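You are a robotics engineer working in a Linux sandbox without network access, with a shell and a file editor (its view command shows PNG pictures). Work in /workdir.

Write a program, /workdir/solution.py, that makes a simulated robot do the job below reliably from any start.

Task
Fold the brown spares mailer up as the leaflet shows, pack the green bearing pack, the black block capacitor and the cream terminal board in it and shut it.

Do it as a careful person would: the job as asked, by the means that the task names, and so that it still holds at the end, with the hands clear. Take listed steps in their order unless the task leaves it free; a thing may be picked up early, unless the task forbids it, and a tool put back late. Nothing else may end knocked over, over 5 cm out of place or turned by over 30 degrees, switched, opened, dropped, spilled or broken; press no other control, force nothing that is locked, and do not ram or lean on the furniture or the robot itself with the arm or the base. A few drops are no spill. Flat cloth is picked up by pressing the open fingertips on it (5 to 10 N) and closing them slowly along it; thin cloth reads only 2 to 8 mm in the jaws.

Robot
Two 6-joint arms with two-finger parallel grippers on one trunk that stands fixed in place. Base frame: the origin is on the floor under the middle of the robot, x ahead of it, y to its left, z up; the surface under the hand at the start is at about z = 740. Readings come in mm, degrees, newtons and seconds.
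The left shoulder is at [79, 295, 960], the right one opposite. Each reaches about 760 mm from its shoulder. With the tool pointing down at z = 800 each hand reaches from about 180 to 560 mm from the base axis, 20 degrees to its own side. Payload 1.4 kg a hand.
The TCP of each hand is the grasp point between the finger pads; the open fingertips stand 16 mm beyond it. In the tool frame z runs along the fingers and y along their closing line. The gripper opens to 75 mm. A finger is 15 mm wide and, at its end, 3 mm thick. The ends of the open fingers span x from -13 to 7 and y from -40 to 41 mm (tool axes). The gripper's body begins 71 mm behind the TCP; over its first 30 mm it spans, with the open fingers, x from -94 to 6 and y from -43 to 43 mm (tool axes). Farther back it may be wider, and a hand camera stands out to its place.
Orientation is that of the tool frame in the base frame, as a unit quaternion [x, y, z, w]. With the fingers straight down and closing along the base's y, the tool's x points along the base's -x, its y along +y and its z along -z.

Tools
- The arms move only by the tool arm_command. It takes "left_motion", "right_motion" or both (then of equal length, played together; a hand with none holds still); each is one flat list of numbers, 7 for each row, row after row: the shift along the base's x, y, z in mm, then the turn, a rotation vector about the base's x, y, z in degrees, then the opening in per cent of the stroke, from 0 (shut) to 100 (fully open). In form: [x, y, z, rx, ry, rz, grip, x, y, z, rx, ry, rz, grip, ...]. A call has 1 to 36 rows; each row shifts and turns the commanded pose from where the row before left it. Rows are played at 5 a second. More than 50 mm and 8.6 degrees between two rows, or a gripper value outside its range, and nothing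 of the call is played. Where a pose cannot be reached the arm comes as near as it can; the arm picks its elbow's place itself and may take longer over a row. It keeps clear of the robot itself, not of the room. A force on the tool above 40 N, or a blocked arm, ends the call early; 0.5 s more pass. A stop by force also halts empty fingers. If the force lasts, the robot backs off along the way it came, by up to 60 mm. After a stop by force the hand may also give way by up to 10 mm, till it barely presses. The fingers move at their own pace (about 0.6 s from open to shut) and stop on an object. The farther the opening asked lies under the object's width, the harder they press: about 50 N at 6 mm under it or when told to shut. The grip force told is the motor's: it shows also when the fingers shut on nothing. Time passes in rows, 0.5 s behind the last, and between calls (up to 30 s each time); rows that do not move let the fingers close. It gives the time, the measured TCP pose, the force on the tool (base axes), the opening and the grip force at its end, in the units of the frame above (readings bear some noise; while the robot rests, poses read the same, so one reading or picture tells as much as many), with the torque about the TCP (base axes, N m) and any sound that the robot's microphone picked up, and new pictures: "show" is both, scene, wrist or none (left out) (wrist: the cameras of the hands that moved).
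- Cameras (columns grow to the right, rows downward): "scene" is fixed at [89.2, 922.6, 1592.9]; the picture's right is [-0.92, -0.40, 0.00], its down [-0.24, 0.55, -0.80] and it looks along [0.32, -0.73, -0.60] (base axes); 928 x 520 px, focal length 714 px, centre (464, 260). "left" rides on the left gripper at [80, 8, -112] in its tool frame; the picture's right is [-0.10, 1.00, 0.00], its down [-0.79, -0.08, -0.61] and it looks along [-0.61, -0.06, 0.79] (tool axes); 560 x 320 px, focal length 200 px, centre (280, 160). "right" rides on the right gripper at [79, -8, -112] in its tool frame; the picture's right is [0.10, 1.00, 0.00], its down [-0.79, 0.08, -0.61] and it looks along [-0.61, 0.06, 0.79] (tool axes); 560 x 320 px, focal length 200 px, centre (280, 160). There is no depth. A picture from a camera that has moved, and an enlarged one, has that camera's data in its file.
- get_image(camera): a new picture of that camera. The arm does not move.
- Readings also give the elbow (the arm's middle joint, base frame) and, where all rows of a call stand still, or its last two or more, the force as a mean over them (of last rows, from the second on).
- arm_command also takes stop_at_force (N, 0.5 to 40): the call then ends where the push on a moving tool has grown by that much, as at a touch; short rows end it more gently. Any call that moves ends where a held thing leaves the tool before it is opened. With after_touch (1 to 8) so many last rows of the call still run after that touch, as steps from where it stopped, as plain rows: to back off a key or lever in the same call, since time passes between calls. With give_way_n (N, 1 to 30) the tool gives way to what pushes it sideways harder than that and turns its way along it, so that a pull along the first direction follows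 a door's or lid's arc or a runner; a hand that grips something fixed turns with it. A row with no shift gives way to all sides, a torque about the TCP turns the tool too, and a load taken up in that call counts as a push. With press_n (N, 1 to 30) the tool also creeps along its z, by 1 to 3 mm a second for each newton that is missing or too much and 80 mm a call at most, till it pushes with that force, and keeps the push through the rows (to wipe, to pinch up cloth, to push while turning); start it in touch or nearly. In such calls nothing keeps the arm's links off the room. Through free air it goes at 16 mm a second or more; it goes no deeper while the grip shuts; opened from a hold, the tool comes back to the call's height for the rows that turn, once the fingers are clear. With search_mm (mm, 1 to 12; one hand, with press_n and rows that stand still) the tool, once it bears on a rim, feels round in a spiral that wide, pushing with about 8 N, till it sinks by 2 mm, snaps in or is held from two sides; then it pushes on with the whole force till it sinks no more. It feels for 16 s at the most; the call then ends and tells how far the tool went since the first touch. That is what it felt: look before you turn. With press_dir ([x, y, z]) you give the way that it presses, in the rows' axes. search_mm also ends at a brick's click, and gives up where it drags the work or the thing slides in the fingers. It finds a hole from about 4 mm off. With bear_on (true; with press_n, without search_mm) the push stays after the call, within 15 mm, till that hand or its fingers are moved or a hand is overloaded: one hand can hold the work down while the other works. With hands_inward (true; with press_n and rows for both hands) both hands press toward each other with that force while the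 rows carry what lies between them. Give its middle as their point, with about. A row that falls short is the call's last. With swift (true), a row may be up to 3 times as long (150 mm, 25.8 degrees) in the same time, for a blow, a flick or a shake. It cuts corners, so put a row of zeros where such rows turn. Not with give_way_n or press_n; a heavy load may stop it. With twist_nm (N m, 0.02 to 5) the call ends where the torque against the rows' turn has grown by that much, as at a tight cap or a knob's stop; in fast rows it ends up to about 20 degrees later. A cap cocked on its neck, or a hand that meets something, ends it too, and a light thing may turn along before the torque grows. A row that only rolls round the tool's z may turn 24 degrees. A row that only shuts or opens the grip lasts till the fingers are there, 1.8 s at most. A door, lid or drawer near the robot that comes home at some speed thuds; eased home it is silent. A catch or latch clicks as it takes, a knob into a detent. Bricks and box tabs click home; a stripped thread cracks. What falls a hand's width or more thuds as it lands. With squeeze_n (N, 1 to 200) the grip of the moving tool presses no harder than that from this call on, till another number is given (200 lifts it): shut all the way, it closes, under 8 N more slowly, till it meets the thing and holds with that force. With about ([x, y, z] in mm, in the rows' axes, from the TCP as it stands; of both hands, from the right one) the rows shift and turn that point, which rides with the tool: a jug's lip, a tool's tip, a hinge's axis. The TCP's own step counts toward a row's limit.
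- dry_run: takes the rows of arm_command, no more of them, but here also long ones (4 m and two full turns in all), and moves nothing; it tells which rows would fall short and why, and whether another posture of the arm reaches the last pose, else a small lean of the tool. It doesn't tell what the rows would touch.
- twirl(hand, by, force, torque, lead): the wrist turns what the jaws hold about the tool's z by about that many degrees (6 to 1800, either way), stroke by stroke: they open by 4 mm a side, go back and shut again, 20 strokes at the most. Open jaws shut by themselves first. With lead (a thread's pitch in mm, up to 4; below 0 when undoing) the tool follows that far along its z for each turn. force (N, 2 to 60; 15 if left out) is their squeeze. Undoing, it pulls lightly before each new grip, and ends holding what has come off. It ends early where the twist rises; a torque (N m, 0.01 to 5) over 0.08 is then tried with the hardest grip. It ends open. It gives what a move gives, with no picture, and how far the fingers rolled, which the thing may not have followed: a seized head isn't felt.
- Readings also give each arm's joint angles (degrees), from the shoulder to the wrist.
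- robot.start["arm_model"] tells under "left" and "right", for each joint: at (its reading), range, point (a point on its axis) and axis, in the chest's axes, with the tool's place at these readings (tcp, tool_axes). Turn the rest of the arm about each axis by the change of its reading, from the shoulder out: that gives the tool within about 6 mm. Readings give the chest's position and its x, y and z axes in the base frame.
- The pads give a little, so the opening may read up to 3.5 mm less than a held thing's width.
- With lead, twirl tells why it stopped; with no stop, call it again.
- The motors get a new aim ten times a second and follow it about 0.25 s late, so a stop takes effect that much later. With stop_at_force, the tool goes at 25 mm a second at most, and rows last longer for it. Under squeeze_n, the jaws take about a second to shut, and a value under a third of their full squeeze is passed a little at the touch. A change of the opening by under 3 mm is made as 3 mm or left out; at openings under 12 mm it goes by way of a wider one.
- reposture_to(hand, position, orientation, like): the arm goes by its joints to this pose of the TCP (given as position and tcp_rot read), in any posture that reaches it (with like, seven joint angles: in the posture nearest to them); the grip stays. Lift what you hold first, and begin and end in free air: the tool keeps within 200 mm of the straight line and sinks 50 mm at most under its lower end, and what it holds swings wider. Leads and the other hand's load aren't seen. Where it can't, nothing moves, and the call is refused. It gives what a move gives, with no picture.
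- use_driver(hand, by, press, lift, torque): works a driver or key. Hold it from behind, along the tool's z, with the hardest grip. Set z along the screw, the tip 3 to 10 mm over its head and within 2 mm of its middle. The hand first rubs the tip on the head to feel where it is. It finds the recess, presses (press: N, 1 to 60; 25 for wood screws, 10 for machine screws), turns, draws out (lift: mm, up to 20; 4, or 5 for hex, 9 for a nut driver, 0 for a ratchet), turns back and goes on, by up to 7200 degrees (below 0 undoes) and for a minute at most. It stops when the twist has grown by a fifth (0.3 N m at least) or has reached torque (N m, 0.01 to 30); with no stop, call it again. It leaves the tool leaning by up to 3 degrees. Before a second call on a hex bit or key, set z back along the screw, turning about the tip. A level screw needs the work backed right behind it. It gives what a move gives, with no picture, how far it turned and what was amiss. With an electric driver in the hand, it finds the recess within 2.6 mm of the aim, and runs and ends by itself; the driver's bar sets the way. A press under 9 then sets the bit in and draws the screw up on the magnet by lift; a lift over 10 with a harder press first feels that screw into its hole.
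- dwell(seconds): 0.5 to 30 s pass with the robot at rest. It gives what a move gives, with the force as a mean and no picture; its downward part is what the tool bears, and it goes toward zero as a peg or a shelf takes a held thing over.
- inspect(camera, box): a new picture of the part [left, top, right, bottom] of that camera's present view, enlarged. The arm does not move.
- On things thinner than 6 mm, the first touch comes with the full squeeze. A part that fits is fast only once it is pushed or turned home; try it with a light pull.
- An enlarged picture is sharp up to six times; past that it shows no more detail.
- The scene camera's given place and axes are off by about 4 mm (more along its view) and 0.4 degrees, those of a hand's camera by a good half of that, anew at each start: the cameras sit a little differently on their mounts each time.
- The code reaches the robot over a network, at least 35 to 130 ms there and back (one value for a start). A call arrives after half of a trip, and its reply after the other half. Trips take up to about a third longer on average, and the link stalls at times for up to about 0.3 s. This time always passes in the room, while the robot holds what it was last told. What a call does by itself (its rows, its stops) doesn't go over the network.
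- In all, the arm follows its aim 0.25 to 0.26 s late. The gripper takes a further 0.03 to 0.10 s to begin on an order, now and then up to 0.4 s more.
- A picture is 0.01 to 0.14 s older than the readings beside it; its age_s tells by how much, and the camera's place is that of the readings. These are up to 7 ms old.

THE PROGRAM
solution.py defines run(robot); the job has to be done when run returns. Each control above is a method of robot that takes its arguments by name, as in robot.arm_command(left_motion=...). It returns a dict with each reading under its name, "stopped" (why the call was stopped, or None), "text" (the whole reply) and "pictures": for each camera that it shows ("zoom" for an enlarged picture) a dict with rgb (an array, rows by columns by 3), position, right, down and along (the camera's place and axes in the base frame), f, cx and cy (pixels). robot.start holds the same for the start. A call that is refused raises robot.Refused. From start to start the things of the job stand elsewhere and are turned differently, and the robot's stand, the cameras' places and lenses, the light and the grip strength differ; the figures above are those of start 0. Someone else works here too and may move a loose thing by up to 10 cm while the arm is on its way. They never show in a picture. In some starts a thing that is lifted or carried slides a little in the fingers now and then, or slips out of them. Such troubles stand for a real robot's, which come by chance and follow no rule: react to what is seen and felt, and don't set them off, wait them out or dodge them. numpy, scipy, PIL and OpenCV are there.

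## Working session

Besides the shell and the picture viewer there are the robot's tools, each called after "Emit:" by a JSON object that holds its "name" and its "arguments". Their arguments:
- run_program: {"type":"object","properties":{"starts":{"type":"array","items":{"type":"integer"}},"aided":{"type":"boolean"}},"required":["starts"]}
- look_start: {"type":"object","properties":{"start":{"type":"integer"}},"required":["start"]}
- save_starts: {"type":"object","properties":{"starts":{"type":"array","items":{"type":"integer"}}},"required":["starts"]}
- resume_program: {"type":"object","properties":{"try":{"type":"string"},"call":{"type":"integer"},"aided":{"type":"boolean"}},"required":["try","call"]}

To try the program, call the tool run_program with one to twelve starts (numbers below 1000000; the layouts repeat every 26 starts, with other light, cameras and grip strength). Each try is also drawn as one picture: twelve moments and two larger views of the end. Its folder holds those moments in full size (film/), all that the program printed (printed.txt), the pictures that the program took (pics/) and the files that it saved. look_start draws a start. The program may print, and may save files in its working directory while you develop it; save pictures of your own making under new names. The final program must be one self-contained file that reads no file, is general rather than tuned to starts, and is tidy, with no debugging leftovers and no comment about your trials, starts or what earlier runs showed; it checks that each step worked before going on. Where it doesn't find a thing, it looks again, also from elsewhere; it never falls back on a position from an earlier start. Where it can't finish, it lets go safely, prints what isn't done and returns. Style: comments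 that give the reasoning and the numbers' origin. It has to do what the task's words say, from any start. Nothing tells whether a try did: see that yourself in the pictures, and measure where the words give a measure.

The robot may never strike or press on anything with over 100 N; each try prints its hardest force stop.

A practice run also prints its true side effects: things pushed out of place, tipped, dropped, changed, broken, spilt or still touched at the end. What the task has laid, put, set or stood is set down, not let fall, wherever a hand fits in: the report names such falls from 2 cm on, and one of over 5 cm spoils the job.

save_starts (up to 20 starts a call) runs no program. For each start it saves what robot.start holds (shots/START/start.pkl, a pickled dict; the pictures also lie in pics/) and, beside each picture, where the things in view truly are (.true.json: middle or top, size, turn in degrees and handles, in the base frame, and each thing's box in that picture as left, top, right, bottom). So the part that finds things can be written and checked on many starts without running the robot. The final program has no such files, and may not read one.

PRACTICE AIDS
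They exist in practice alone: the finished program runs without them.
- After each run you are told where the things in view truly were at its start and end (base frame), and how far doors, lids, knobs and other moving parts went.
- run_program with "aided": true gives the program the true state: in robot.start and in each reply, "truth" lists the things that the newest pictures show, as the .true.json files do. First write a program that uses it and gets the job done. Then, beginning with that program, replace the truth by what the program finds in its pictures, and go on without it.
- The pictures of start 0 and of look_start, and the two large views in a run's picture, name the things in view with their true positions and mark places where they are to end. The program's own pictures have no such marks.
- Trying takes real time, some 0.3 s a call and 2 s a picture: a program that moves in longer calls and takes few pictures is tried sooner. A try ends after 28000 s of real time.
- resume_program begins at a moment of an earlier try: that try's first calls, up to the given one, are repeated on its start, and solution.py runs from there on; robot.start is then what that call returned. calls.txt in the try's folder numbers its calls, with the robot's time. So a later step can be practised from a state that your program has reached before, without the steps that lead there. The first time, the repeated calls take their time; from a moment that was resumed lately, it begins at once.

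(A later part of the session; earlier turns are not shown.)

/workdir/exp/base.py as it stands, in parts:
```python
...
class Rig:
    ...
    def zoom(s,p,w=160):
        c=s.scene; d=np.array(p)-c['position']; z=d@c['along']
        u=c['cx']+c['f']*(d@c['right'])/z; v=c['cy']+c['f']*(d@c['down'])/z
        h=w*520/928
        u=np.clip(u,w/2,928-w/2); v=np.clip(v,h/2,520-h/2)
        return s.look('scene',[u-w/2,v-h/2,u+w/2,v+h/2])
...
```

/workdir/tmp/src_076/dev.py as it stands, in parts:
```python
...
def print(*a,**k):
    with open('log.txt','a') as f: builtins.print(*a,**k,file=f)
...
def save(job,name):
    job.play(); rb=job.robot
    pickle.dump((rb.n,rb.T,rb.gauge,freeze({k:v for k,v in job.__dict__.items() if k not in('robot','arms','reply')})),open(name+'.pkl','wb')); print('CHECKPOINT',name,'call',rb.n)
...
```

```bash
cd /workdir; ls runs/076_start87/pics | head -80; cat runs/076_start87/printed.txt; cat runs/076_start87/calls.txt | cut -c1-160 | head -80
```

```text
000_left.json
000_left.png
000_right.json
000_right.png
000_scene.json
000_scene.png
002_scene.json
002_scene.png
004_scene.json
004_scene.png
005_zoom.json
005_zoom.png
006_left.json
006_left.png
006_right.json
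006_right.png
007_left.json
007_left.png
007_right.json
007_right.png
009_left.json
009_left.png
009_right.json
009_right.png
010_left.json
010_left.png
010_right.json
010_right.png
012_left.json
012_left.png
012_right.json
012_right.png
013_left.json
013_left.png
013_right.json
013_right.png
015_left.json
015_left.png
015_right.json
015_right.png
017_left.json
017_left.png
017_right.json
017_right.png
018_left.json
018_left.png
018_right.json
018_right.png
020_left.json
020_left.png
020_right.json
020_right.png
022_left.json
022_left.png
022_right.json
022_right.png
024_left.json
024_left.png
024_right.json
024_right.png
025_left.json
025_left.png
025_right.json
025_right.png
027_zoom.json
027_zoom.png
030_scene.json
030_scene.png
031_zoom.json
031_zoom.png
032_left.json
032_left.png
032_right.json
032_right.png
033_left.json
033_left.png
033_right.json
033_right.png
035_left.json
035_left.png
Stopped: the flat blank could not be measured. Not done: set the blank out; raise the front and back walls; fold the ears in and roll the side walls; pack the parts; fold the wings and the tuck; shut the lid.
1 3.1 s arm_command
2 3.2 s get_image
3 6.6 s arm_command
4 6.7 s get_image
5 7.4 s inspect
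6 10.7 s arm_command
7 15.0 s arm_command
8 19.3 s arm_command
9 22.4 s arm_command
10 27.3 s arm_command
11 31.0 s arm_command
12 38.1 s arm_command
13 41.7 s arm_command
14 46.9 s arm_command
15 55.9 s arm_command
16 61.4 s arm_command
17 65.3 s arm_command
18 70.2 s arm_command
19 72.3 s inspect
20 75.7 s arm_command
21 75.8 s get_image
22 76.6 s inspect
23 80.4 s arm_command
24 84.8 s arm_command
25 89.2 s arm_command
26 92.1 s arm_command
27 97.6 s arm_command
28 101.2 s arm_command
29 108.3 s arm_command
30 111.8 s arm_command
31 117.4 s arm_command
32 126.6 s arm_command
33 132.8 s arm_command
34 137.4 s arm_command
35 143.9 s arm_command
36 147.4 s inspect
37 148.4 s arm_command
38 148.6 s get_image
39 152.0 s arm_command
40 152.1 s get_image
41 152.9 s inspect
42 156.3 s arm_command
43 160.8 s arm_command
44 165.2 s arm_command
45 168.2 s arm_command
46 173.7 s arm_command
47 177.6 s arm_command
48 184.8 s arm_command
49 188.2 s arm_command
50 194.2 s arm_command
51 203.3 s arm_command
52 209.2 s arm_command
53 213.5 s arm_command
54 219.4 s arm_command
55 222.0 s inspect
56 225.6 s arm_command
57 225.7 s get_image
58 226.4 s inspect
59 230.2 s arm_command
60 234.6 s arm_command
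61 239.0 s arm_command
62 242.0 s arm_command
63 247.2 s arm_command
64 250.8 s arm_command
65 257.7 s arm_command
66 261.3 s arm_command
67 267.1 s arm_command
68 275.9 s arm_command
69 282.6 s arm_command
70 287.2 s arm_command
71 293.3 s arm_command
72 296.1 s inspect
73 297.8 s arm_command
74 299.2 s arm_command
75 300.6 s arm_command
```

```bash
cd /workdir; ls runs/076_start87/pics | grep -E "scene|zoom" | grep png; python3 - <<'E'
from PIL import Image
import glob
fs=sorted(glob.glob('/workdir/runs/076_start87/pics/*scene.png')+glob.glob('/workdir/runs/076_start87/pics/*zoom.png'))[:9]
W,H=620,400
m=Image.new('RGB',(W*3,H*3))
for i,f in enumerate(fs):
    im=Image.open(f).convert('RGB'); im.thumbnail((W,H)); m.paste(im,((i%3)*W,(i//3)*H)); print(f)
m.save('/workdir/tmp/m.png')
E
```

```text
000_scene.png
002_scene.png
004_scene.png
005_zoom.png
027_zoom.png
030_scene.png
031_zoom.png
052_zoom.png
055_scene.png
057_scene.png
058_zoom.png
077_zoom.png
079_scene.png
080_zoom.png
098_zoom.png
/workdir/runs/076_start87/pics/000_scene.png
/workdir/runs/076_start87/pics/002_scene.png
/workdir/runs/076_start87/pics/004_scene.png
/workdir/runs/076_start87/pics/005_zoom.png
/workdir/runs/076_start87/pics/027_zoom.png
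/workdir/runs/076_start87/pics/030_scene.png
/workdir/runs/076_start87/pics/031_zoom.png
/workdir/runs/076_start87/pics/052_zoom.png
/workdir/runs/076_start87/pics/055_scene.png
```

View /workdir/tmp/m.png

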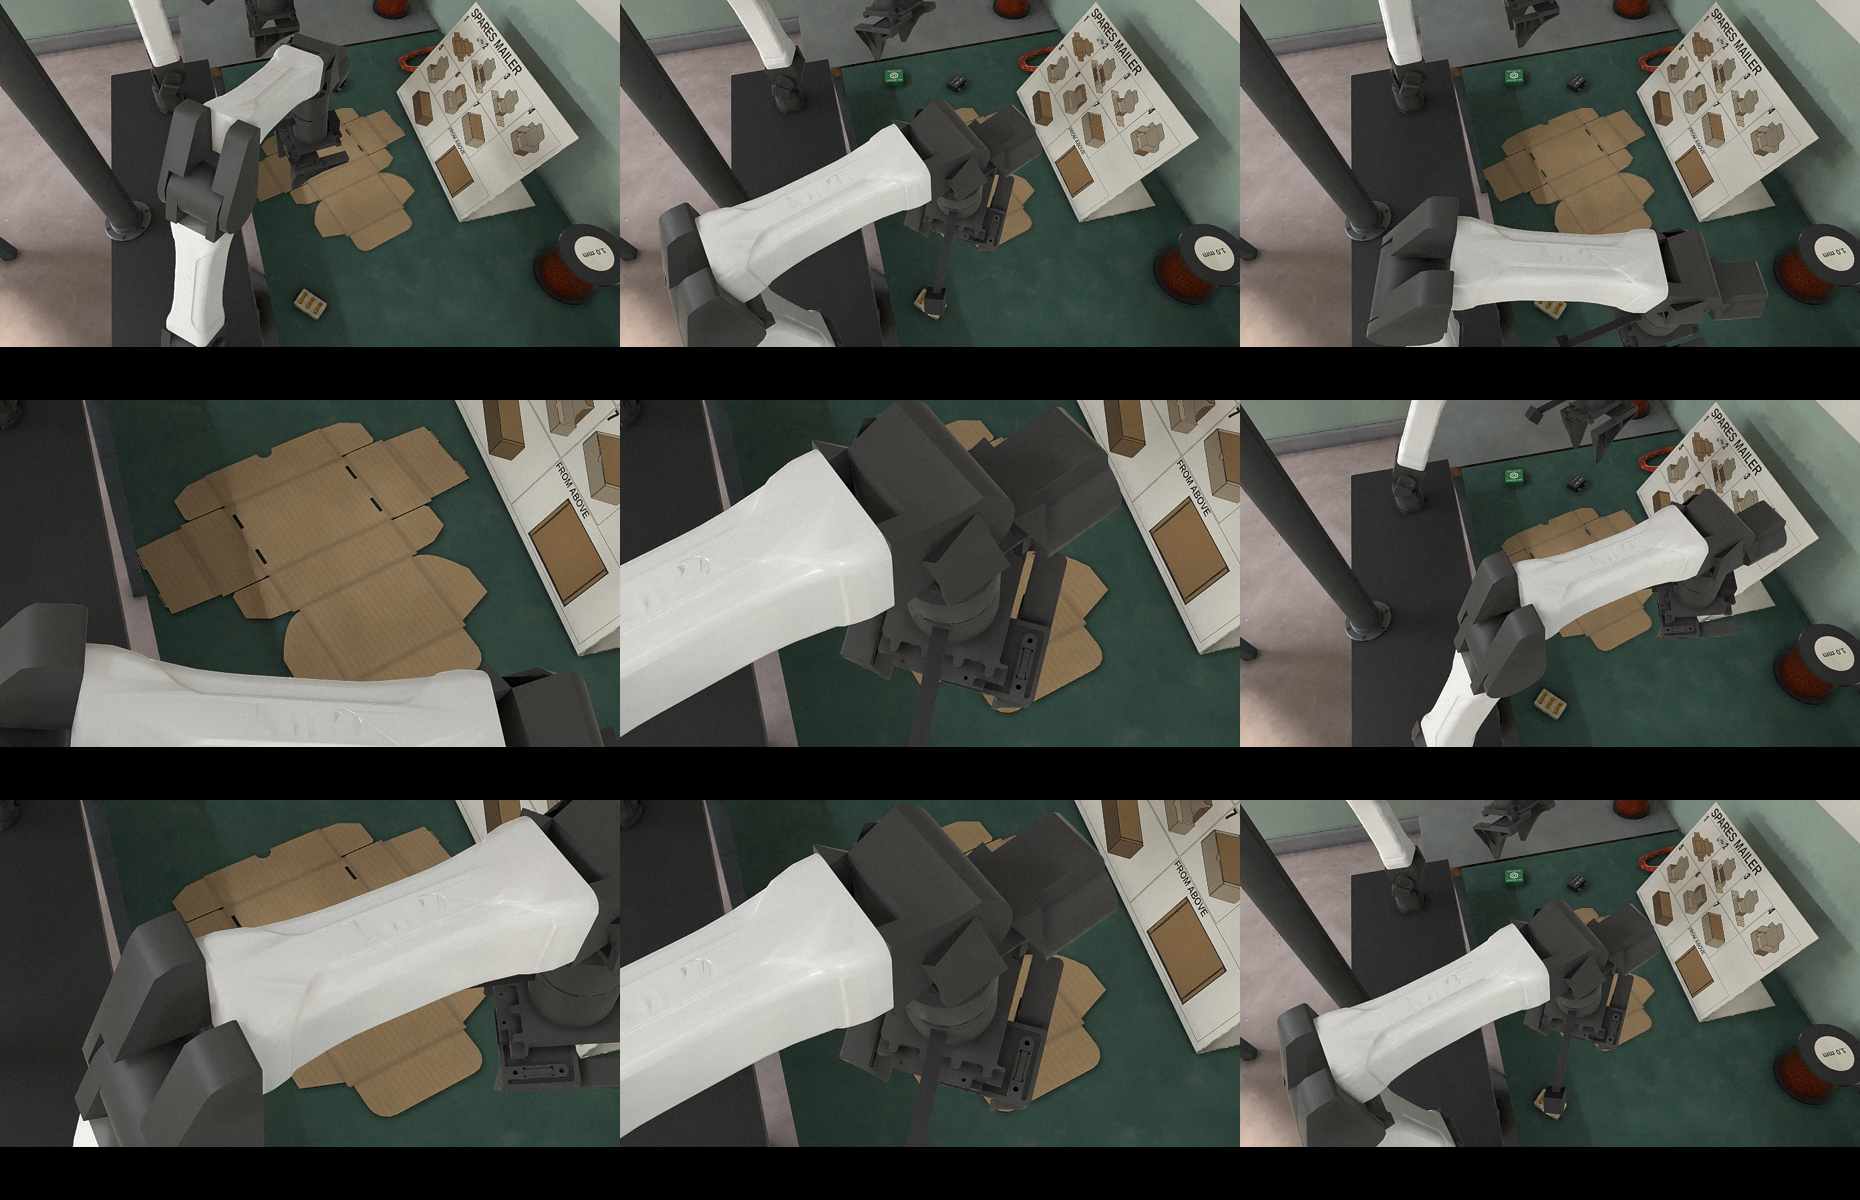

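```bash
cd /workdir; cat src/d_sight.py
```

```text
# --------------------------------------------------------------------------------------- seeing

EDGE_BIAS = 0.35    # pixels by which bright card seems to stand out over the dark table


class View:
    """A picture, and the place and axes (right, down, along) of the camera that took it.

    `slack` is how far off these may be, in mm and degrees, and `cast` the table's hue in this
    camera. The `hidden` solids, each given by its corners, are blacked out.
    """

    def __init__(self, picture, position, axes, slack, cast=None, hidden=()):
        self.position, self.axes, self.slack = np.array(position, float), axes, slack
        self.f, self.middle = picture["f"], np.array([picture["cx"], picture["cy"]])
        rgb = cv2.GaussianBlur(picture["rgb"].astype(np.float32), (0, 0), 0.7) + 4
        self.size = np.array(rgb.shape[1::-1])
        self.shown = np.ones(rgb.shape[:2], np.float32)
        for solid in hidden:
            if self.local(solid)[:, 2].min() > 10:
                cv2.fillConvexPoly(self.shown, cv2.convexHull(np.int32(self.project(solid))), 0)
        self.light = rgb.mean(2) * self.shown
        self.tint = rgb @ np.float32([1.25, -0.5, -0.5])
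        hue = -np.diff(np.log(cv2.GaussianBlur(rgb, (0, 0), 1)), axis=2)
        if cast is None:
            # The greenest of what lies before the robot is the table. Its sheen pales that hue by
            # up to 0.15, so the card, which is matt, then puts the cast right.
            pixels = self.project(table_grid(10, (350, 620), (-370, 370)))
            hues = self.read(hue, pixels)[self.read(self.shown, pixels) > 0.9]
            cast = np.median(hues[hues[:, 0] < np.percentile(hues[:, 0], 10) + 0.12], axis=0)
            card = hues[np.linalg.norm(hues - cast - BROWN[0], axis=1) < 0.18]
            cast = np.float32(np.median(card, axis=0) - BROWN[0]) if len(card) > 30 else cast
        self.cast, self.hue = cast, hue - cast
        self.card, self.table = self.like(*BROWN), self.like(*BARE)
        self.coarse = cv2.resize(self.card - np.maximum(self.table, 0.3 * (self.shown - self.card)), None,
                                 fx=0.25, fy=0.25, interpolation=cv2.INTER_AREA)

    def like(self, hue, spread):
        """From 1 for pixels of that hue to 0 for those farther from it than the spread."""
        distance = np.linalg.norm((self.hue - np.float32(hue)) / np.float32(spread), axis=2)
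        return np.clip(3 - 3 * distance, 0, 1) * self.shown

    def local(self, points):
        return (points - self.position) @ self.axes

    def project(self, points):
        local = self.local(points)
        return self.middle + self.f * local[..., :2] / np.maximum(local[..., 2:], 1)

    def rays(self, pixels):
        flat = (pixels - self.middle) / self.f
        return flat @ self.axes[:, :2].T + self.axes[:, 2]

    def read(self, image, pixels):
        """The image's values between its pixels, and 0 outside it."""
        places = np.float32(pixels - 0.5).reshape(len(pixels), -1, 2)
        values = cv2.remap(image, places, None, cv2.INTER_LINEAR)
        return values.reshape(pixels.shape[:-1] + image.shape[2:])


def table_grid(step, xs=(100, 800), ys=(-560, 600), z=TABLE):
    """Points on a level plane: rows go with x and columns with y."""
    x, y = np.meshgrid(np.arange(*xs, step), np.arange(*ys, step), indexing="ij")
    return np.dstack([x, y, np.full(x.shape, z)])


NAMES = list(PANELS)
PIVOTS, CREASES = (np.array([panel[i] for panel in PANELS.values()]) for i in (1, 2))


def lineage(name):
    return [name] + lineage(PANELS[name][0]) if name else []


def die_cut_samples():
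    """A map of the flat die-cut, a pixel to the mm, that holds each panel's number plus one, and
    points every 6 mm round each panel with their outline's direction and their panel's number."""
    sheet, points = np.zeros((600, 600), np.uint8), []
    for number, (*_, outline) in enumerate(PANELS.values()):
        cv2.fillPoly(sheet, [np.int32(np.round(16 * (outline[:, :2] + 299.5)))], number + 1, shift=4)
        for a, b in zip(outline, np.roll(outline, -1, 0)):
            count = int(np.linalg.norm(b - a) / 6)
            points += [(*(a + (b - a) * (i + 0.5) / count), *unit(b - a), number) for i in range(count)]
    points = np.array(points)
    tabs = (np.abs(points[:, 0]) == INNER_END) & (np.abs(np.abs(points[:, 1]) - 30) < 13)
    return sheet, points[~tabs, :3], points[~tabs, 3:6], points[~tabs, 6].astype(int)


SHEET, RIM_POINTS, RIM_WAYS, RIM_PANELS = die_cut_samples()
MOVED_BY = np.array([[crease in lineage(name) for crease in NAMES] for name in NAMES])


def depths(axes, origins, view, pixels):
    """For each panel and pixel, the depth at which the pixel's ray meets it, or infinity."""
    eye = np.einsum("pij,pi->pj", axes, view.position - origins)[:, None]
    rays = view.rays(pixels) @ axes
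    depth = -eye[..., 2] / np.where(rays[..., 2] == 0, 1e-9, rays[..., 2])
    cell = np.clip(eye[..., :2] + depth[..., None] * rays[..., :2] + 300, 0, 599).astype(int)
    met = SHEET[cell[..., 1], cell[..., 0]] == np.arange(1, len(NAMES) + 1)[:, None]
    return np.where(met & (depth > 0), depth, np.inf)


class Edges:
    """The edges of the mailer that a view should show. Cut edges of the card are dark, so what
    shows is the outline of the face that is turned to the camera."""

    def __init__(self, box, view):
        axes, origins = box.placed()
        facing = np.sign(((view.position - origins) * axes[:, :, 2]).sum(1))
        normals = axes[:, :, 2] * facing[:, None]
        own = RIM_PANELS
        points = np.einsum("pij,pj->pi", axes[own], RIM_POINTS) + origins[own] + normals[own] * CARD / 2
        pixels, depth = view.project(points), view.local(points)[:, 2]
        way = view.project(points + np.einsum("pij,pj->pi", axes[own], RIM_WAYS)) - pixels
        length = np.linalg.norm(way, axis=1) + 1e-9
        outward = way[:, ::-1] * [-1, 1] * (facing[own] / length)[:, None]
        scale = view.f / np.maximum(depth, 1)
        before = depths(axes, origins, view, pixels - outward * scale[:, None])
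        beyond = depths(axes, origins, view, pixels + outward * 4 * scale[:, None])
        before[own, np.arange(len(own))] = np.inf
        free = np.isinf(beyond.min(0))
        behind = beyond.argmin(0)
        flush = (~free & ((normals[behind] * normals[own]).sum(1) > cos(25))
                 & (((points - origins[behind]) * normals[behind]).sum(1) < 4))
        shown = ((before.min(0) > depth) & ~flush & (depth > 40) & (length > 0.3 * scale)
                 & (view.read(view.shown, pixels + 4 * outward) > 0.9))
        self.view, self.panels, self.points = view, own[shown], points[shown]
        self.pixels, self.outward, self.free = pixels[shown], outward[shown], free[shown]
        self.scale = scale[shown]

    def evidence(self, reach):
        """Offsets across each edge, in pixels, and how much the picture there looks like it, from
        0 to 1. Against the table the tint drops by a quarter of the brightness or more; against
        other card only the shade changes."""
        step = max(0.5, reach / 12)
        lag = int(np.ceil(1.2 / step))
        offsets = np.arange(-int(reach / step) - 2 * lag, int(reach / step) + 2 * lag + 1) * step
        pixels = self.pixels[:, None] + self.outward[:, None] * offsets[:, None]
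        tint, light, card = (self.view.read(image, pixels)
                             for image in (self.view.tint, self.view.light, self.view.card))
        inner, outer = slice(lag, -3 * lag), slice(3 * lag, -lag)
        level = np.maximum(light[:, inner], light[:, outer]) + 8
        strength = (tint[:, inner] - tint[:, outer]) / level * (light[:, outer] > 1)
        shade = np.abs(light[:, inner] - light[:, outer]) / level * card[:, 4 * lag:]
        strength = np.where(self.free[:, None], strength, np.maximum(strength, 1.2 * shade))
        return offsets[2 * lag:-2 * lag], np.clip(strength, 0, 1) * card[:, :-4 * lag] ** 0.3

    def matches(self, reach):
        """The offset at which each edge shows, and whether it does."""
        offsets, strength = self.evidence(reach)
        best = np.argmax(strength * np.exp(-0.5 * (offsets / reach) ** 2), axis=1)
        best, each = np.clip(best, 1, len(offsets) - 2), np.arange(len(strength))
        a, b, c = (strength[each, best + i] for i in (-1, 0, 1))
        peak = np.clip(0.5 * (a - c) / np.minimum(a - 2 * b + c, -1e-6), -1, 1)
        return offsets[best] + peak * (offsets[1] - offsets[0]), b > 0.08


def fit(box, views, place, creases, reaches=(12, 8, 6, 4, 3, 2, 2)):
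    """Move the model and the cameras till the model's edges lie on those in the pictures.

    `place` (mm, degrees) and `creases` (degrees, by name) say how far each may be expected to
    move. Edges are sought within the `reaches`, in mm. The result is the share
    of each view's edges that were found, and the covariance of all that was fitted.
    """
    slack = np.r_[place[0], place[0], place[1], [creases.get(name, 1e-3) for name in NAMES],
                  np.ravel([[*np.repeat(view.slack, 3), 0.4] for view in views])]
    moved, first = np.zeros(len(slack)), 3 + len(NAMES)
    for reach in reaches:
        axes, origins = box.placed()
        pivots = np.einsum("pij,pj->pi", axes, PIVOTS) + origins
        lines = np.einsum("pij,pj->pi", axes, CREASES)
        rows, misses, widths, shares = [], [], [], []
        for number, view in enumerate(views):
            edges = Edges(box, view)
            if not len(edges.points):
                shares.append(0)
                continue
            pixels = max(1.5, reach * np.median(edges.scale))
            offset, found = edges.matches(pixels)
            local = view.local(edges.points)
            slope = np.c_[edges.outward, -(edges.outward * local[:, :2]).sum(1) / local[:, 2]]
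            world = slope @ view.axes.T
            row = np.zeros((len(local), len(slack)))
            row[:, :2] = world[:, :2]
            row[:, 2] = np.radians(np.cross(edges.points - origins[0], world)[:, 2])
            row[:, 3:first] = MOVED_BY[edges.panels] * np.radians(
                (np.cross(lines, edges.points[:, None] - pivots) * world[:, None]).sum(2))
            row[:, first + 7 * number:][:, :7] = np.c_[-slope, np.radians(np.cross(slope, local)),
                                                       edges.free / edges.scale]
            rows.append(row[found])
            offset -= edges.free * (EDGE_BIAS + moved[first + 7 * number + 6])
            misses.append((offset / edges.scale)[found])
            widths.append((0.4 * pixels / edges.scale)[found])
            shares.append((found & (np.abs(offset) < 0.6 * pixels))[edges.free].sum())
        if not rows:
            return shares, np.diag(slack ** 2)
        rows, misses, widths = np.vstack(rows), np.concatenate(misses), np.concatenate(widths)
        step = np.zeros(len(slack))
        for _ in range(4):
            # Neighbouring points err alike, so each counts as if twice as uncertain.
            weights = 1 / (2 * widths) ** 2 / (1 + ((misses - rows @ step) / widths) ** 2) ** 2
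            normal = (rows.T * weights) @ rows + np.diag(slack ** -2.0)
            step = np.linalg.solve(normal, (rows.T * weights) @ misses - moved / slack ** 2)
        moved += step
        box.centre, box.yaw = box.centre + step[:2], box.yaw + step[2]
        box.angles = {name: box.angles[name] + change for name, change in zip(NAMES, step[3:])}
        for view, change in zip(views, step[first:].reshape(-1, 7)):
            view.position = view.position + view.axes @ change[:3]
            view.axes = view.axes @ spin(change[3:6])
    return shares, np.linalg.inv(normal)


def cover(box, views):
    """How much card, less table, the views show within the model's silhouette, in square mm."""
    outlines = [outline @ axes.T + origin for axes, origin, (*_, outline) in zip(*box.placed(), PANELS.values())]
    ends, total = np.cumsum([len(outline) for outline in outlines])[:-1], 0
    for view in views:
        mask = np.zeros(view.coarse.shape, np.uint8)
        for outline in np.split(np.int32(4 * view.project(np.vstack(outlines)) - 8), ends):
            cv2.fillPoly(mask, [outline], 1, shift=4)
        total += (view.coarse * mask).sum() * (4 * np.linalg.norm(view.position - [*box.centre, TABLE]) / view.f) ** 2
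    return total


def agreement(box, views):
    """How well the model fits. Each point of an edge counts from -0.3, if nothing shows within 4 mm
    of it, to 0.7; card that the silhouette covers counts the same for 6 x 5 mm."""
    total = cover(box, views) / 45
    for view in views:
        edges = Edges(box, view)
        if len(edges.points):
            reach = max(2, 4 * np.median(edges.scale))
            offsets, strength = edges.evidence(reach)
            total += (np.minimum(strength / 0.3, 1) * np.exp(-(offsets / reach) ** 2)).max(1).sum()
            total -= 0.3 * len(strength)
    return total


def doubtful(box, views):
    """The creases beyond which the views show under 70 % of the edges that they should."""
    shown, found = np.zeros((2, len(NAMES)))
    for view in views:
        edges = Edges(box, view)
        if len(edges.points):
            _, there = edges.matches(max(1.5, 2.5 * np.median(edges.scale)))
            np.add.at(shown, edges.panels, 1)
            np.add.at(found, edges.panels, there)
    return [name for name, part, whole in zip(NAMES, found @ MOVED_BY, shown @ MOVED_BY) if part < 0.7 * whole]


def locate(box, views, worked, free):
    """The mailer near a guess. The model is slid onto the card; the creases that were just `worked`
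    are tried at all angles, and so are those of the `free` ones that don't fit; then every edge is
    fitted. Gives the agreement, the share of the outline that was found, and the mailer."""
    for step in (32, 16, 8, 4):
        moves = np.vstack([[0, 0, 0], np.eye(3), -np.eye(3)]) * [step, step, step / 2]
        for _ in range(6):
            box, last = max((box.but({}, move) for move in moves), key=lambda box: cover(box, views)), box
            if box.yaw == last.yaw and (box.centre == last.centre).all():
                break
    views = [copy.copy(view) for view in views]
    slack = {name: 6 if name in worked else 3 if name in free else 0.3 for name in NAMES[1:]}

    def swung(names):
        """The mailer with the one of these creases turned that fits best, if that gains 5 points."""
        trials = [box] + [box.but({name: angle}) for name in names
                          for angle in range(-36, 91 if name == "lid" else 135, 6)]
        return trials[np.argmax([agreement(trial, views) + 5 * (trial is box) for trial in trials])]

    fit(box, views, (8, 3), slack, (12, 8, 5))
    for name in worked:
        box = swung([name])
    for _ in range(4):
        fit(box, views, (4, 2), slack, (8, 5, 3))
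        box, last = swung([name for name in doubtful(box, views) if name in free]), box
        if box is last:
            break
    found, _ = fit(box, views, (4, 2), slack, (6, 4, 3, 2, 2))
    return agreement(box, views), sum(found) / max(sum(Edges(box, view).free.sum() for view in views), 99), box


def flat_candidates(views, count=3):
    """The likeliest places of the flat blank: card where it would lie, table all round it."""
    step = 6
    grid = table_grid(step, (-50, 950), (-620, 620), TABLE + CARD)
    evidence = sum(view.read(view.card - view.table, view.project(grid)) for view in views)
    inside = cv2.resize(np.float32(SHEET > 0), None, fx=1 / step, fy=1 / step, interpolation=cv2.INTER_AREA)
    template = 2 * inside - cv2.dilate(inside, np.ones((7, 7)))
    middle, found = (len(inside) - 1) / 2, []
    for yaw in range(0, 360, 4):
        turned = cv2.warpAffine(template, cv2.getRotationMatrix2D((middle, middle), -yaw, 1), template.shape)
        _, score, _, (column, row) = cv2.minMaxLoc(cv2.matchTemplate(evidence, turned.T.copy(), cv2.TM_CCORR))
        found.append((score, yaw, grid[row, column, :2] + middle * step))
    best = []
    for _, yaw, centre in sorted(found, key=lambda candidate: -candidate[0]):
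        if all(abs(wrap(yaw - box.yaw)) > 20 for box in best):
            best.append(Mailer(centre, wrap(yaw)))
    return best[:count]


def part_evidence(part, view, grid, step):
    """On a level grid: 1 where the view shows the part's hues, with the gaps that print and brass
    leave in them closed up, and -1 where it shows card or table."""
    pixels = view.project(grid)
    own = view.read(np.max([view.like(*hue) for hue in part.hues], axis=0), pixels)
    own = cv2.morphologyEx(own, cv2.MORPH_CLOSE, disc(part.gaps / step / 2))
    return own - view.read(np.maximum(view.card, view.table), pixels) * (1 - own)


def disc(radius):
    return cv2.getStructuringElement(cv2.MORPH_ELLIPSE, (2 * round(radius) + 1,) * 2)


def part_candidates(part, views, count=3):
    """The likeliest places of a part: blobs of its hue and size, as many views agree."""
    step = 4
    grid = table_grid(step, z=TABLE + 12)
    radius = step * np.hypot(*np.mgrid[-13:14, -13:14])
    inside, ring = np.float32(radius < 18), np.float32((radius > 40) & (radius < 52))
    votes = 0
    for view in views:
        evidence = part_evidence(part, view, grid, step)
        votes += (np.maximum(cv2.filter2D(evidence, -1, inside / inside.sum()), 0)
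                  * np.maximum(cv2.filter2D(-evidence, -1, ring / ring.sum()), 0) ** 2)
    found = []
    for _ in range(count):
        column, row = cv2.minMaxLoc(votes)[3]
        found.append(grid[row, column, :2])
        cv2.circle(votes, (column, row), 12, 0, -1)
    return found


def slopes(image):
    """An image's steepest slope in any channel, as a complex number with its direction doubled, so
    that a step up and a step down along the same line are alike."""
    slope = np.atleast_3d(cv2.Sobel(image, -1, 1, 0) + 1j * cv2.Sobel(image, -1, 0, 1)) / 8
    slope = (slope ** 2).sum(2)
    return slope / np.sqrt(np.abs(slope) + 1e-9)


def part_template(part, view, place, yaw, level, half=56):
    """What the part would give at that place, on a level grid: its hues and the lines round its
    silhouette and its top."""
    inside, top = np.zeros((2, 2 * half + 1, 2 * half + 1), np.float32)
    for solid in part.solids:
        rays = solid @ turn(Z, yaw).T + place - view.position
        flat = (view.position + rays * (level - view.position[2]) / rays[:, 2:] - place)[:, 1::-1] + half
        cv2.fillConvexPoly(inside, cv2.convexHull(np.int32(16 * flat)), 1, shift=4)
        cv2.fillConvexPoly(top, cv2.convexHull(np.int32(16 * flat[1::2])), 1, shift=4)
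    lines = slopes(cv2.GaussianBlur(np.dstack([inside, top]), (0, 0), 1))
    lines /= np.abs(lines).sum()
    inside = cv2.dilate(inside, disc(part.bleed * np.linalg.norm(view.position - place) / view.f))
    ring = cv2.dilate(inside, disc(6)) - inside
    return np.float32(np.dstack([(inside / inside.sum() - ring / ring.sum()) / 2, lines.real, lines.imag]))


def match_part(part, views, guess, floor, reach=20, half=56):
    """Lay the part, as each camera would see it, on the pictures near a guess. Gives the score (up
    to 1 for its hues and 1 for its edges), the centre and the yaw. Of many views the four nearest
    that show the part's hues there are used; the better half of them makes the score."""
    place, level = np.r_[np.round(guess), floor], floor + 10
    yaws, scores = np.arange(0, part.period, 3), []
    grid = table_grid(1, *(place[:2, None] + [-half - reach, half + reach + 1]), level)

    def remoteness(view):       # the picture's border or a hand across the place spoils a near view
        shown = view.read(view.shown, view.project(grid[40:-40:6, 40:-40:6])).mean()
        return np.linalg.norm(view.position - place) * (7 - 6 * shown)

    for view in sorted(views, key=remoteness):
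        evidence = part_evidence(part, view, grid, 1)
        if len(scores) == 4 or np.mean(evidence[half:-half, half:-half] > 0.5) < 0.2:
            continue
        pixels = view.project(grid)
        lines = slopes(np.dstack([np.log(view.read(view.light, pixels) + 4), view.read(view.hue, pixels)]))
        # A step by a fifth counts fully; it is spread over 3 mm, or over 3 pixels where these are larger.
        full = 0.2 / 3 / max(1, np.linalg.norm(view.position - place) / view.f)
        lines /= np.maximum(np.abs(lines), full)
        seen = np.float32(np.dstack([evidence, lines.real, lines.imag]))
        scores.append([cv2.matchTemplate(seen, part_template(part, view, place, yaw, level), cv2.TM_CCORR)
                       for yaw in yaws])
    if not scores:
        return 0, guess, 0
    total = (np.maximum(scores, 0) ** 2).sum(0)
    best = np.unravel_index(total.argmax(), total.shape)
    each = np.sort([score[best[0]][best[1:]] for score in scores])
    return each[len(each) // 2:].mean(), place[:2] + best[1:] - reach, yaws[best[0]]


def turned_round(view, centre, yaw, floor):
    """Whether the capacitor lies the other way round. Its lugs are small and often hidden, but its
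    top has a line of print 5 mm high on their side and one half as high on the other."""
    top = table_grid(0.5, (-19, 19), (-17.5, 9), 21) @ turn(Z, yaw).T + [*centre, floor]
    ink = cv2.morphologyEx(np.log(view.read(view.light, view.project(top)) + 4), cv2.MORPH_TOPHAT, disc(9))
    far, near = np.array_split(np.convolve(ink.mean(0), np.ones(10), "same"), 2)
    return far.max() > 1.2 * near.max()


class Table:
    """The table's front edge, and how much room each place has to the things that stay on it."""
    STEP = 5

    def __init__(self, views, box, parts):
        self.grid = table_grid(self.STEP)
        self.places = self.grid[..., 0] + 1j * self.grid[..., 1]
        votes = 0
        for view in views:
            rays = view.position - self.grid
            steep = rays[..., 2] > 0.45 * np.linalg.norm(rays, axis=2)      # flat rays land far off
            votes += steep & (view.read(view.table, view.project(self.grid)) > 0.7)
        bare = votes >= 2
        columns = bare.any(0) & (np.abs(self.places[0].imag) < 420)
        self.edge = np.percentile(self.places[bare.argmax(0), 0].real[columns], 25)
        free = bare | (self.places.real < self.edge + 15) | (self.distance(self.under(box)) < 15)
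        for part in parts:
            free |= np.abs(self.places - complex(*part.centre)) < 55
        free = cv2.morphologyEx(np.uint8(free), cv2.MORPH_CLOSE, disc(1))
        self.room = self.distance(free == 0)

    def distance(self, taken):
        return self.STEP * cv2.distanceTransform(np.uint8(~taken), cv2.DIST_L2, 5)

    def under(self, box):
        """The places that the flat blank covers."""
        return on_sheet((self.places - complex(*box.centre)) / heading(box.yaw))

    def at(self, values, places):
        cells = (places - self.places[0, 0]) / self.STEP
        return values[np.clip(np.round(cells.real), 0, values.shape[0] - 1).astype(int),
                      np.clip(np.round(cells.imag), 0, values.shape[1] - 1).astype(int)]


def on_sheet(places):
    return SHEET[tuple(np.clip(part + 300, 0, 599).astype(int) for part in (places.imag, places.real))] > 0
```

```bash
cd /workdir; ls runs/076_start85/pics | grep png | tail -45 | tr '\n' ' '; cat runs/076_start85/printed.txt; cat src/k_fold.py; cat src/l_walls.py
```

```text
054_scene.png 055_right.png 056_left.png 062_scene.png 063_right.png 064_left.png 077_zoom.png 078_zoom.png 079_zoom.png 094_zoom.png 095_zoom.png 096_zoom.png 116_zoom.png 117_zoom.png 118_zoom.png 129_zoom.png 130_zoom.png 131_zoom.png 138_zoom.png 139_zoom.png 140_zoom.png 155_zoom.png 156_zoom.png 157_zoom.png 172_zoom.png 173_zoom.png 174_zoom.png 182_zoom.png 183_zoom.png 184_zoom.png 192_zoom.png 193_zoom.png 194_zoom.png 203_zoom.png 204_zoom.png 205_zoom.png 211_zoom.png 212_zoom.png 213_zoom.png 219_zoom.png 220_zoom.png 221_zoom.png 228_zoom.png 229_zoom.png 230_zoom.png Stopped: the right front ear did not stay folded. Not done: fold the ears in and roll the side walls; pack the parts; fold the wings and the tuck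; shut the lid.

# ------------------------------------------------------------------- what all the folds share

# A crease yields at a nearly constant moment, in N mm for each mm of its length. Held for 5 s and
# let go, it keeps 0.57 of the angle that it was bent to. So a panel that has to stand upright by
# itself is first bent to 140 degrees or more.
YIELD = 1.15


class Folder(Placer):
    def fold(self, creases, step, *details, also={}):
        """Do a step, with more effort each time, till the pictures show that it worked. `creases`
        gives the angle that each is expected to keep and the least that will do; `also` tells
        what the step does to others."""
        expected = also | {name: usual for name, (usual, _) in creases.items()}
        for effort in (0, 1, 2, 3, 4, 2, 4):
            self.recentre(effort)
            self.attempt(step, *details, effort)
            self.look(expected, list(creases))
            if not (short := [name for name, (_, least) in creases.items() if self.box.angles[name] < least]):
                return
            print('RETRY', short); save(self, f'retry{self.robot.n}')  #d
        raise Stuck(f"the {short[0]} did not stay folded")

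    def recentre(self, effort):
        """Bring the mailer back into both hands' reach if it has slid or been moved. After a
        failed try it has to lie twice as near its place, and for the front wall, whose hand works
        close to the robot's stand, farther out."""
        far = HOME + 8 * min(effort, 2)
        for count in range(3):
            (x, y), angles = self.box.centre, self.box.angles
            slack = 0.5 if effort and not count else 1
            straight = abs(y) < 34 * slack and abs(wrap(self.box.yaw + 90)) < 9 * slack
            if angles["back wall"] < 10 and not (straight and abs(x - self.goal.real) < 25):
                self.place_blank()
            elif angles["back wall"] > 60 > angles["front wall"] and x < far - 8:
                self.attempt(self.tow, self.left, far + 3 - x)
            elif angles["front wall"] > 60 and angles["lid"] < 10 and not (straight and abs(x - HOME - 6) < 16 * slack):
                self.attempt(self.drag, self.left if y > 0 else self.right)
            else:
                return
            self.look()

    def tow(self, arm, distance):
        """Push the mailer away from the robot by the foot of its back wall."""
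        f = self.box.frame(arm)
        axes = f.aim((-0.15, 0.85, -1), X)
        start = f.at(0, 25, CARD + 6) + lowest(axes) * Z
        arm.swing(start + f.way(0, -25, 70), axes, 0).to(start)
        self.settle(arm, 2)
        arm.to(start + f.way(0, 25, 0), speed=50)
        arm.to(by=distance * X, push=X, speed=50).wait(1)
        arm.to(by=f.way(0, -15, 8)).to(by=f.way(0, -35, 75))

    def drag(self, arm):
        """Pinch the front wall beside its notch and draw the mailer home."""
        f, home = self.box.frame(arm), Frame((HOME + 2, 0), -90, arm.side)
        along, grip = (-0.3, 0, -1), (38, -WALL - 42 * cos(self.box.angles["front wall"]), 42)
        self.give_room(arm)
        arm.swing(f.at(*grip) + 80 * Z, f.aim(along, X), 40).to(f.at(*grip) + 28 * Z)
        self.settle(arm, 3)
        arm.to(f.at(*grip), speed=60).wait(4, 0)
        self.play(squeeze_n=15)
        arm.to(home.at(38, -WALL, 42), home.aim(along, X), speed=50).wait(2).wait(2, 30).to(by=80 * Z)
        self.play(squeeze_n=200)

    def prise(self, arm, crease, out, width, top, effort, least_lean=0):
        """Start a flap that lies flat on the table, so that a fingertip fits under it.

        The open jaws straddle it: one fingertip slides on the table up to its rim, the other then
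        bears on the card behind the crease. They close gently, and a quick roll about the second,
        up to the angle `top`, carries the rim up by friction. The crease keeps a third of that.
        """
        f = self.box.frame(arm)
        rim = f.at(*crease, 0) + width * f.way(*out)
        out, ahead = f.way(*out), f.way(out[1], out[0], 0)
        behind = OPEN - width

        def across(roll):
            return out * cos(roll) + Z * sin(roll)

        def pose(pivot, roll, lean, gap=OPEN):
            axes = attitude(across(roll - 90) * cos(lean) + ahead * sin(lean), -ahead)
            return pivot + 5 * sin(lean) * Z + across(roll) * gap / 2, axes

        def borne(push, roll, offset):
            """A push that is borne so far inward of the jaws' middle."""
            return np.r_[push, np.cross(-offset * across(roll), push)]

        def outer_tip():
            """How far it is beyond the rim, and over the table."""
            p, axes = arm.pose()
            tip = p + axes[:, 1] * np.sign(axes[:, 1] @ out) * OPEN / 2 - rim
            return tip @ out, tip[2] - 5 * sin(lean)

        # Rolled back by 7 degrees, the hand lands on its outer fingertip alone, 6 mm off the rim.
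        pivot = rim + 6 * out - OPEN * across(-7)
        lean = next((lean for lean in range(least_lean, 41, 5)
                     if all(arm.reaches(*pose(pivot, roll, lean)) for roll in (-7, top))), 40)
        p, axes = pose(pivot, -7, lean)
        arm.swing(p + 50 * Z - 20 * ahead, axes, OPEN).to(p + 8 * Z, speed=80)
        force = min(18 + 2 * min(effort, 2), arm.firmest())
        self.settle(arm)
        arm.to(p - Z, speed=30).to(push=borne(-3 * Z, -7, -OPEN / 2))
        self.play()
        print('lean', lean, 'force %.1f' % force, 'landed %.1f %.1f' % outer_tip())  #d
        down = 2 * Z * (outer_tip()[1] > -3.5)      # else the rim is beyond the table's edge
        for count in range(1, 8):
            if outer_tip()[0] < -1.5:
                break
            arm.to(p - 4 * count * out, push=borne(-down - 2 * out, -7, -OPEN / 2))
            self.play()
        print('slid', count, '%.1f %.1f' % outer_tip())  #d
        pivot = rim + (outer_tip()[0] - OPEN) * out + CARD * Z
        arm.wanted = arm.q
        arm.to(*pose(pivot, -3, lean), push=-4 * Z).to(push=borne(-force * Z, -3, 0.35 * OPEN))
        self.play()
        arm.wait(4, 68)
        self.play(squeeze_n=0.7 * force)    # any harder, and the inner fingertip slides
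        print('gap', arm.opening, 'miss', arm.miss())  #d
        for roll in np.linspace(0, top, 7)[1:]:
            gap = np.sqrt(width ** 2 - (behind * sin(roll)) ** 2) + behind * cos(roll)
            arm.to(*pose(pivot, roll, lean, gap), gap=50, push=borne(-force * Z, roll, gap / 2))
        arm.wait(1)
        self.probe(arm, 'rolled')  #d
        self.play()
        arm.wait(2, OPEN).to().to(by=5 * out + 15 * Z).to(p + 60 * Z - 20 * ahead, axes)
        self.play(squeeze_n=200)

    def press(self, arm, p, axes, force):
        """Queue the shut fingertips down on the card at p."""
        p = p + lowest(axes) * Z
        arm.swing(p + 75 * Z, axes, 0).to(p + 6 * Z).to(p, speed=30)
        arm.to(push=-min(force, arm.firmest()) * Z)

    def hold(self, holder, x, y, along, camera, force=14):
        """The mailer weighs half a newton, and a long crease takes 4 N at its panel's end: one hand
        has to hold the base down while the other folds."""
        f = self.box.frame(holder)
        self.press(holder, f.at(x, y, CARD), f.aim(along, camera), force)

    def release(self, arm):
        """Queue both hands away from the mailer, the holding one last."""
        holder = self.other(arm)
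        self.lift(arm, 130)
        self.meet()
        arm.posture(REST, OPEN)
        holder.to().to(by=90 * unit(Z - holder.pose(holder.wanted)[1][:, 2])).posture(REST, OPEN)

    def slip_under(self, arm, entry, inside, axes, drag=1.5, gap=0):
        """Slide the lower fingertip under a prised flap, from `entry` on the table to `inside`.

        A tilted finger that is pushed along the table digs in, so it feels the table first and
        then keeps 1.5 to 3 mm above it.
        """
        level = lowest(axes) * Z + gap / 2 * axes[:, 1] * np.sign(axes[2, 1])
        arm.swing(entry + level + 55 * Z, axes, gap).to(entry + level + 7 * Z)
        self.settle(arm, 2.5)
        arm.to(entry + level - Z, speed=LANDING).to(push=-4 * Z)
        self.play()
        felt = arm.pose()[0][2] + 0.7 - TABLE - level[2]    # 4 N bend the arm by 0.7 mm unseen
        print('felt %.1f' % felt)  #d
        if -5 < felt < 3.5:     # else the entry lies beyond the table's edge, or the hand on a part
            level += felt * Z
        arm.to(entry + level + 1.5 * Z)
        self.settle(arm, 1.2)
        arm.to(inside + level + (1.5 + np.linalg.norm(inside - entry) / 20) * Z, speed=50,
               push=drag * unit(inside - entry))
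        self.probe(arm, 'under')  #d
        self.play()

    def insist(self, arm, seconds):
        """Push harder till the fingertips are where they are wanted, and stay: a crease that is
        held takes more set."""
        self.play()
        for _ in range(3):
            way = unit(arm.push[:3])
            short = arm.miss() @ way
            if short < 1.8:
                break
            arm.to(push=arm.push[:3] + way * min(3, 0.3 * short))
            self.play()
        self.probe(arm, 'flat')  #d
        self.dwell(seconds)

    def dwell(self, seconds):
        self.play()
        self.take(self.robot.dwell(seconds=seconds))

# ------------------------------------------------- the front and back walls, and their ears


class WallFolder(Folder):
    def walls(self):
        """The front wall is prised first, since the hand that does it needs the room over the back
        wall. The back wall has no rim of its own: it is raised by a wing of the lid."""
        self.fold({"front wall": (16, 9)}, self.prise_front, self.right)
        arm = min(self.arms, key=lambda arm: np.linalg.norm(self.box.frame(arm).at(100, 174, 0) - arm.points[0]))
        self.wing_hand = arm
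        save(self, 'prised')  #d
        self.fold({SIDES[arm.side] + "lid wing": (17, 9)}, self.prise_wing, arm)
        save(self, 'wing')  #d
        self.fold({"back wall": (27, 19)}, self.lift_lid, arm)
        self.fold({"back wall": (80, 65)}, self.crease_back, arm)
        save(self, 'back')  #d
        # Bent right over, the front wall splays its ears on the side panels.
        self.fold({"front wall": (88, 80)}, self.crease_front, self.right,
                  also={side + "front ear": -18 for side in SIDES.values()})
        save(self, 'walls')  #d

    def prise_front(self, arm, effort):
        self.prise(arm, (45, -WALL), -Y, 57.8, 34 + 2 * effort, effort)

    def prise_wing(self, arm, effort):
        self.prise(arm, (WING, 174), X, 48.8, 30 + 2 * effort, effort)

    def lift_lid(self, arm, effort):
        """Pinch the prised wing and carry the lid up about the back wall's crease, which keeps
        some 27 of those 60 degrees."""
        f = self.box.frame(arm)
        axes = f.aim((-cos(35) * cos(26), cos(35) * sin(26), -sin(35)), -Y)
        hinge, line = f.at(0, WALL, CARD / 2), np.cross(f.way(0, 1, 0), Z)
        pinch = f.at(WING + 22 * cos(38), 178, CARD / 2 + 22 * sin(38))

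        def carry(angle, push):
            arm.to(hinge + turn(line, angle) @ (pinch - hinge), turn(line, 0.85 * angle) @ axes,
                   push=turn(line, angle) @ Z * push, speed=100)

        self.hold(self.other(arm), 10, -3, (-0.4, 0.3, -1), X)
        self.slip_under(arm, f.at(138, 174, 0), f.at(104, 178, 0), axes, drag=0.5, gap=36)
        arm.to(pinch, gap=0, speed=30).wait(4)
        self.play(squeeze_n=20)
        self.probe(arm, 'wing held')  #d
        for angle in np.linspace(0, 60 + 2 * effort, 7)[1:]:
            carry(angle, 2)
        arm.wait(5)
        self.probe(arm, 'lifted')  #d
        for angle in (50, 40, 30):
            carry(angle, 0)
        self.play()
        arm.wait(3, 30).back(55)
        self.play(squeeze_n=200)
        self.release(arm)

    def crease_back(self, arm, effort):
        """The shut fingers come in from the side under the lid and sweep it upright. Then they drop
        below the lid's crease and bend the wall alone over the base."""
        f = self.box.frame(arm)
        top, low = 140 + 3 * effort, min(self.box.angles["back wall"], 80) - 14

        def pose(angle, radius, x, rise, bearing):
            """The fingertips 6 mm behind the wall at this angle; rise and bearing are the hand's."""
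            p = f.at(x, WALL + radius * cos(angle) + 6 * sin(angle), CARD / 2 + radius * sin(angle) - 6 * cos(angle))
            return p, f.aim((-cos(rise) * cos(bearing), cos(rise) * sin(bearing), -sin(rise)), -Y)

        self.hold(self.other(arm), 10, -3, (-0.15, 0.85, -1), X)
        entry, axes = pose(low, 78, 165, 27, 10)
        arm.swing(entry + f.way(15, 0, 50), axes, 0).to(entry)
        self.settle(arm, 2.5)
        arm.to(*pose(low, 78, 100, 27, 10)).to(*pose(low + 1, 76, 62, 27, 10))
        for angle, *rest in ((30, 74, 62, 25, 6), (48, 73, 64, 23, 0), (66, 72, 66, 22, -5),
                             (84, 70, 66, 22, -8), (88, 42, 66, 22, -8)):
            if angle > low:
                arm.to(*pose(angle, *rest), push=2 * f.way(0, -sin(angle), cos(angle)))
        for angle in np.linspace(100, top, 6):
            arm.to(*pose(angle, 44, 66, 26, 0), push=angle / 30 * f.way(0, -sin(angle), cos(angle)))
        self.insist(arm, 8)
        for angle in np.linspace(top, 68, 5)[1:]:
            arm.to(*pose(angle, 40, 66, 22, 0))
        arm.to(by=f.way(85, 0, 15))
        self.release(arm)

    def crease_front(self, arm, effort):
        """The shut fingertips lift the prised wall by its rim and bend it over the base."""
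        f, x = self.box.frame(arm), 40
        now, top = self.box.angles["front wall"], 149 + min(effort, 3)

        def axes(angle):
            """The hand leans out of the way of the wall and of the holding hand."""
            return f.aim((-np.interp(angle, [30, 100], [0.2, 0.7]), np.interp(angle, [20, 75], [0.52, 0.85]), -1), X)

        def arc(angle, radius):
            return f.at(x, -WALL - radius * cos(angle) - 5 * sin(angle),
                        CARD / 2 + radius * sin(angle) - 5 * cos(angle))

        self.hold(self.other(arm), 25, 16, (-0.7, 0.16, -1), X, 20)
        if now < 40:
            self.slip_under(arm, f.at(x, -121, 0), f.at(x, -112, 0), axes(0), drag=0)
            # The wall's angle, and the fingertips' y and z while its rim rides on them.
            for angle, y, z in ((20, -111.5, 9), (32, -107.5, 20), (45, -99, 31), (60, -86, 41),
                                (75, -73, 47), (90, -61, 49)):
                square, along = f.way(0, sin(angle), cos(angle)), f.way(0, cos(angle), -sin(angle))
                arm.to(f.at(x, y, z), axes(angle), speed=60,
                       push=(2.2 + angle / 35) * square + max(0, 1.5 - angle / 50) * along)
            self.probe(arm, 'upright')  #d
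        else:
            arm.swing(arc(now - 15, 42) + f.way(0, -15, 60), axes(now - 15), 0).to(arc(now - 15, 42))
            self.settle(arm, 3)
        for angle in np.r_[np.arange(now, 95, 12) if now >= 40 else [], np.linspace(102, top, 5)]:
            force = np.clip((angle - now) / 10, 0, 5)
            arm.to(arc(angle, 46 if now < 40 else 42), axes(angle), push=force * f.way(0, sin(angle), cos(angle)))
        self.insist(arm, 9)
        for angle in np.linspace(top, 70, 5)[1:]:
            arm.to(arc(angle, 44))
        self.release(arm)

    def hold_inside(self, holder):
        """Over a side wall that is up, the hand stands straighter to keep its body off it."""
        up = self.box.angles[SIDES[holder.side] + "outer wall"] > 25
        self.hold(holder, 20 if up else 28, -8, (-0.1 if up else -0.3, 0.52, -1), -Y)

    def fold_ears(self, arm, effort):
        """The hand comes down well out to the side, clear of the lid and its wing."""
        f = self.box.frame(arm)
        self.hold_inside(self.other(arm))
        arm.swing(f.at(215, 0, 75), f.aim((-cos(21), 0.1, -sin(21)), -Y), 0)
        for end, ear in ((1, "back ear"), (-1, "front ear")):
            if self.box.angles[SIDES[arm.side] + ear] < 68:
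                self.fold_ear(arm, end)
        self.release(arm)

    def fold_ear(self, arm, end):
        """Sweep the back (1) or the front (-1) ear round to 155 degrees, which leaves it at 86. The
        fingertips start low: a wall that is pushed past upright jams its ear on the side panel. They
        rise with the ear's lower edge, and sink at the end, so that their friction draws the wall upright."""
        f = self.box.frame(arm)
        bearing = 16 if end > 0 else 5
        axes = f.aim((-cos(21) * cos(bearing), cos(21) * sin(bearing), -sin(21)), -Y)

        def arc(angle):
            radius = np.interp(angle, [0, 60], [44, 38])
            return f.at(EAR + radius * cos(angle) + 8 * sin(angle),
                        end * (WALL - radius * sin(angle) + 8 * cos(angle)),
                        np.interp(angle, [-36, 0, 45, 90, 155], [34, 23, 28, 33, 22]))

        start = arc(-36)
        arm.to(start + f.way(50, 0, 10), axes, speed=160).to(start + f.way(35, 0, 0))
        self.settle(arm, 3)
        arm.to(start)
        for angle in np.linspace(0, 155, 9):
            arm.to(arc(angle), push=angle / 200 * f.way(-sin(angle), -end * cos(angle), 0))
        self.insist(arm, 5)
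        for angle in (130, 105, 80):
            arm.to(arc(angle))
        arm.to(by=f.way(60, 0, 10))
```

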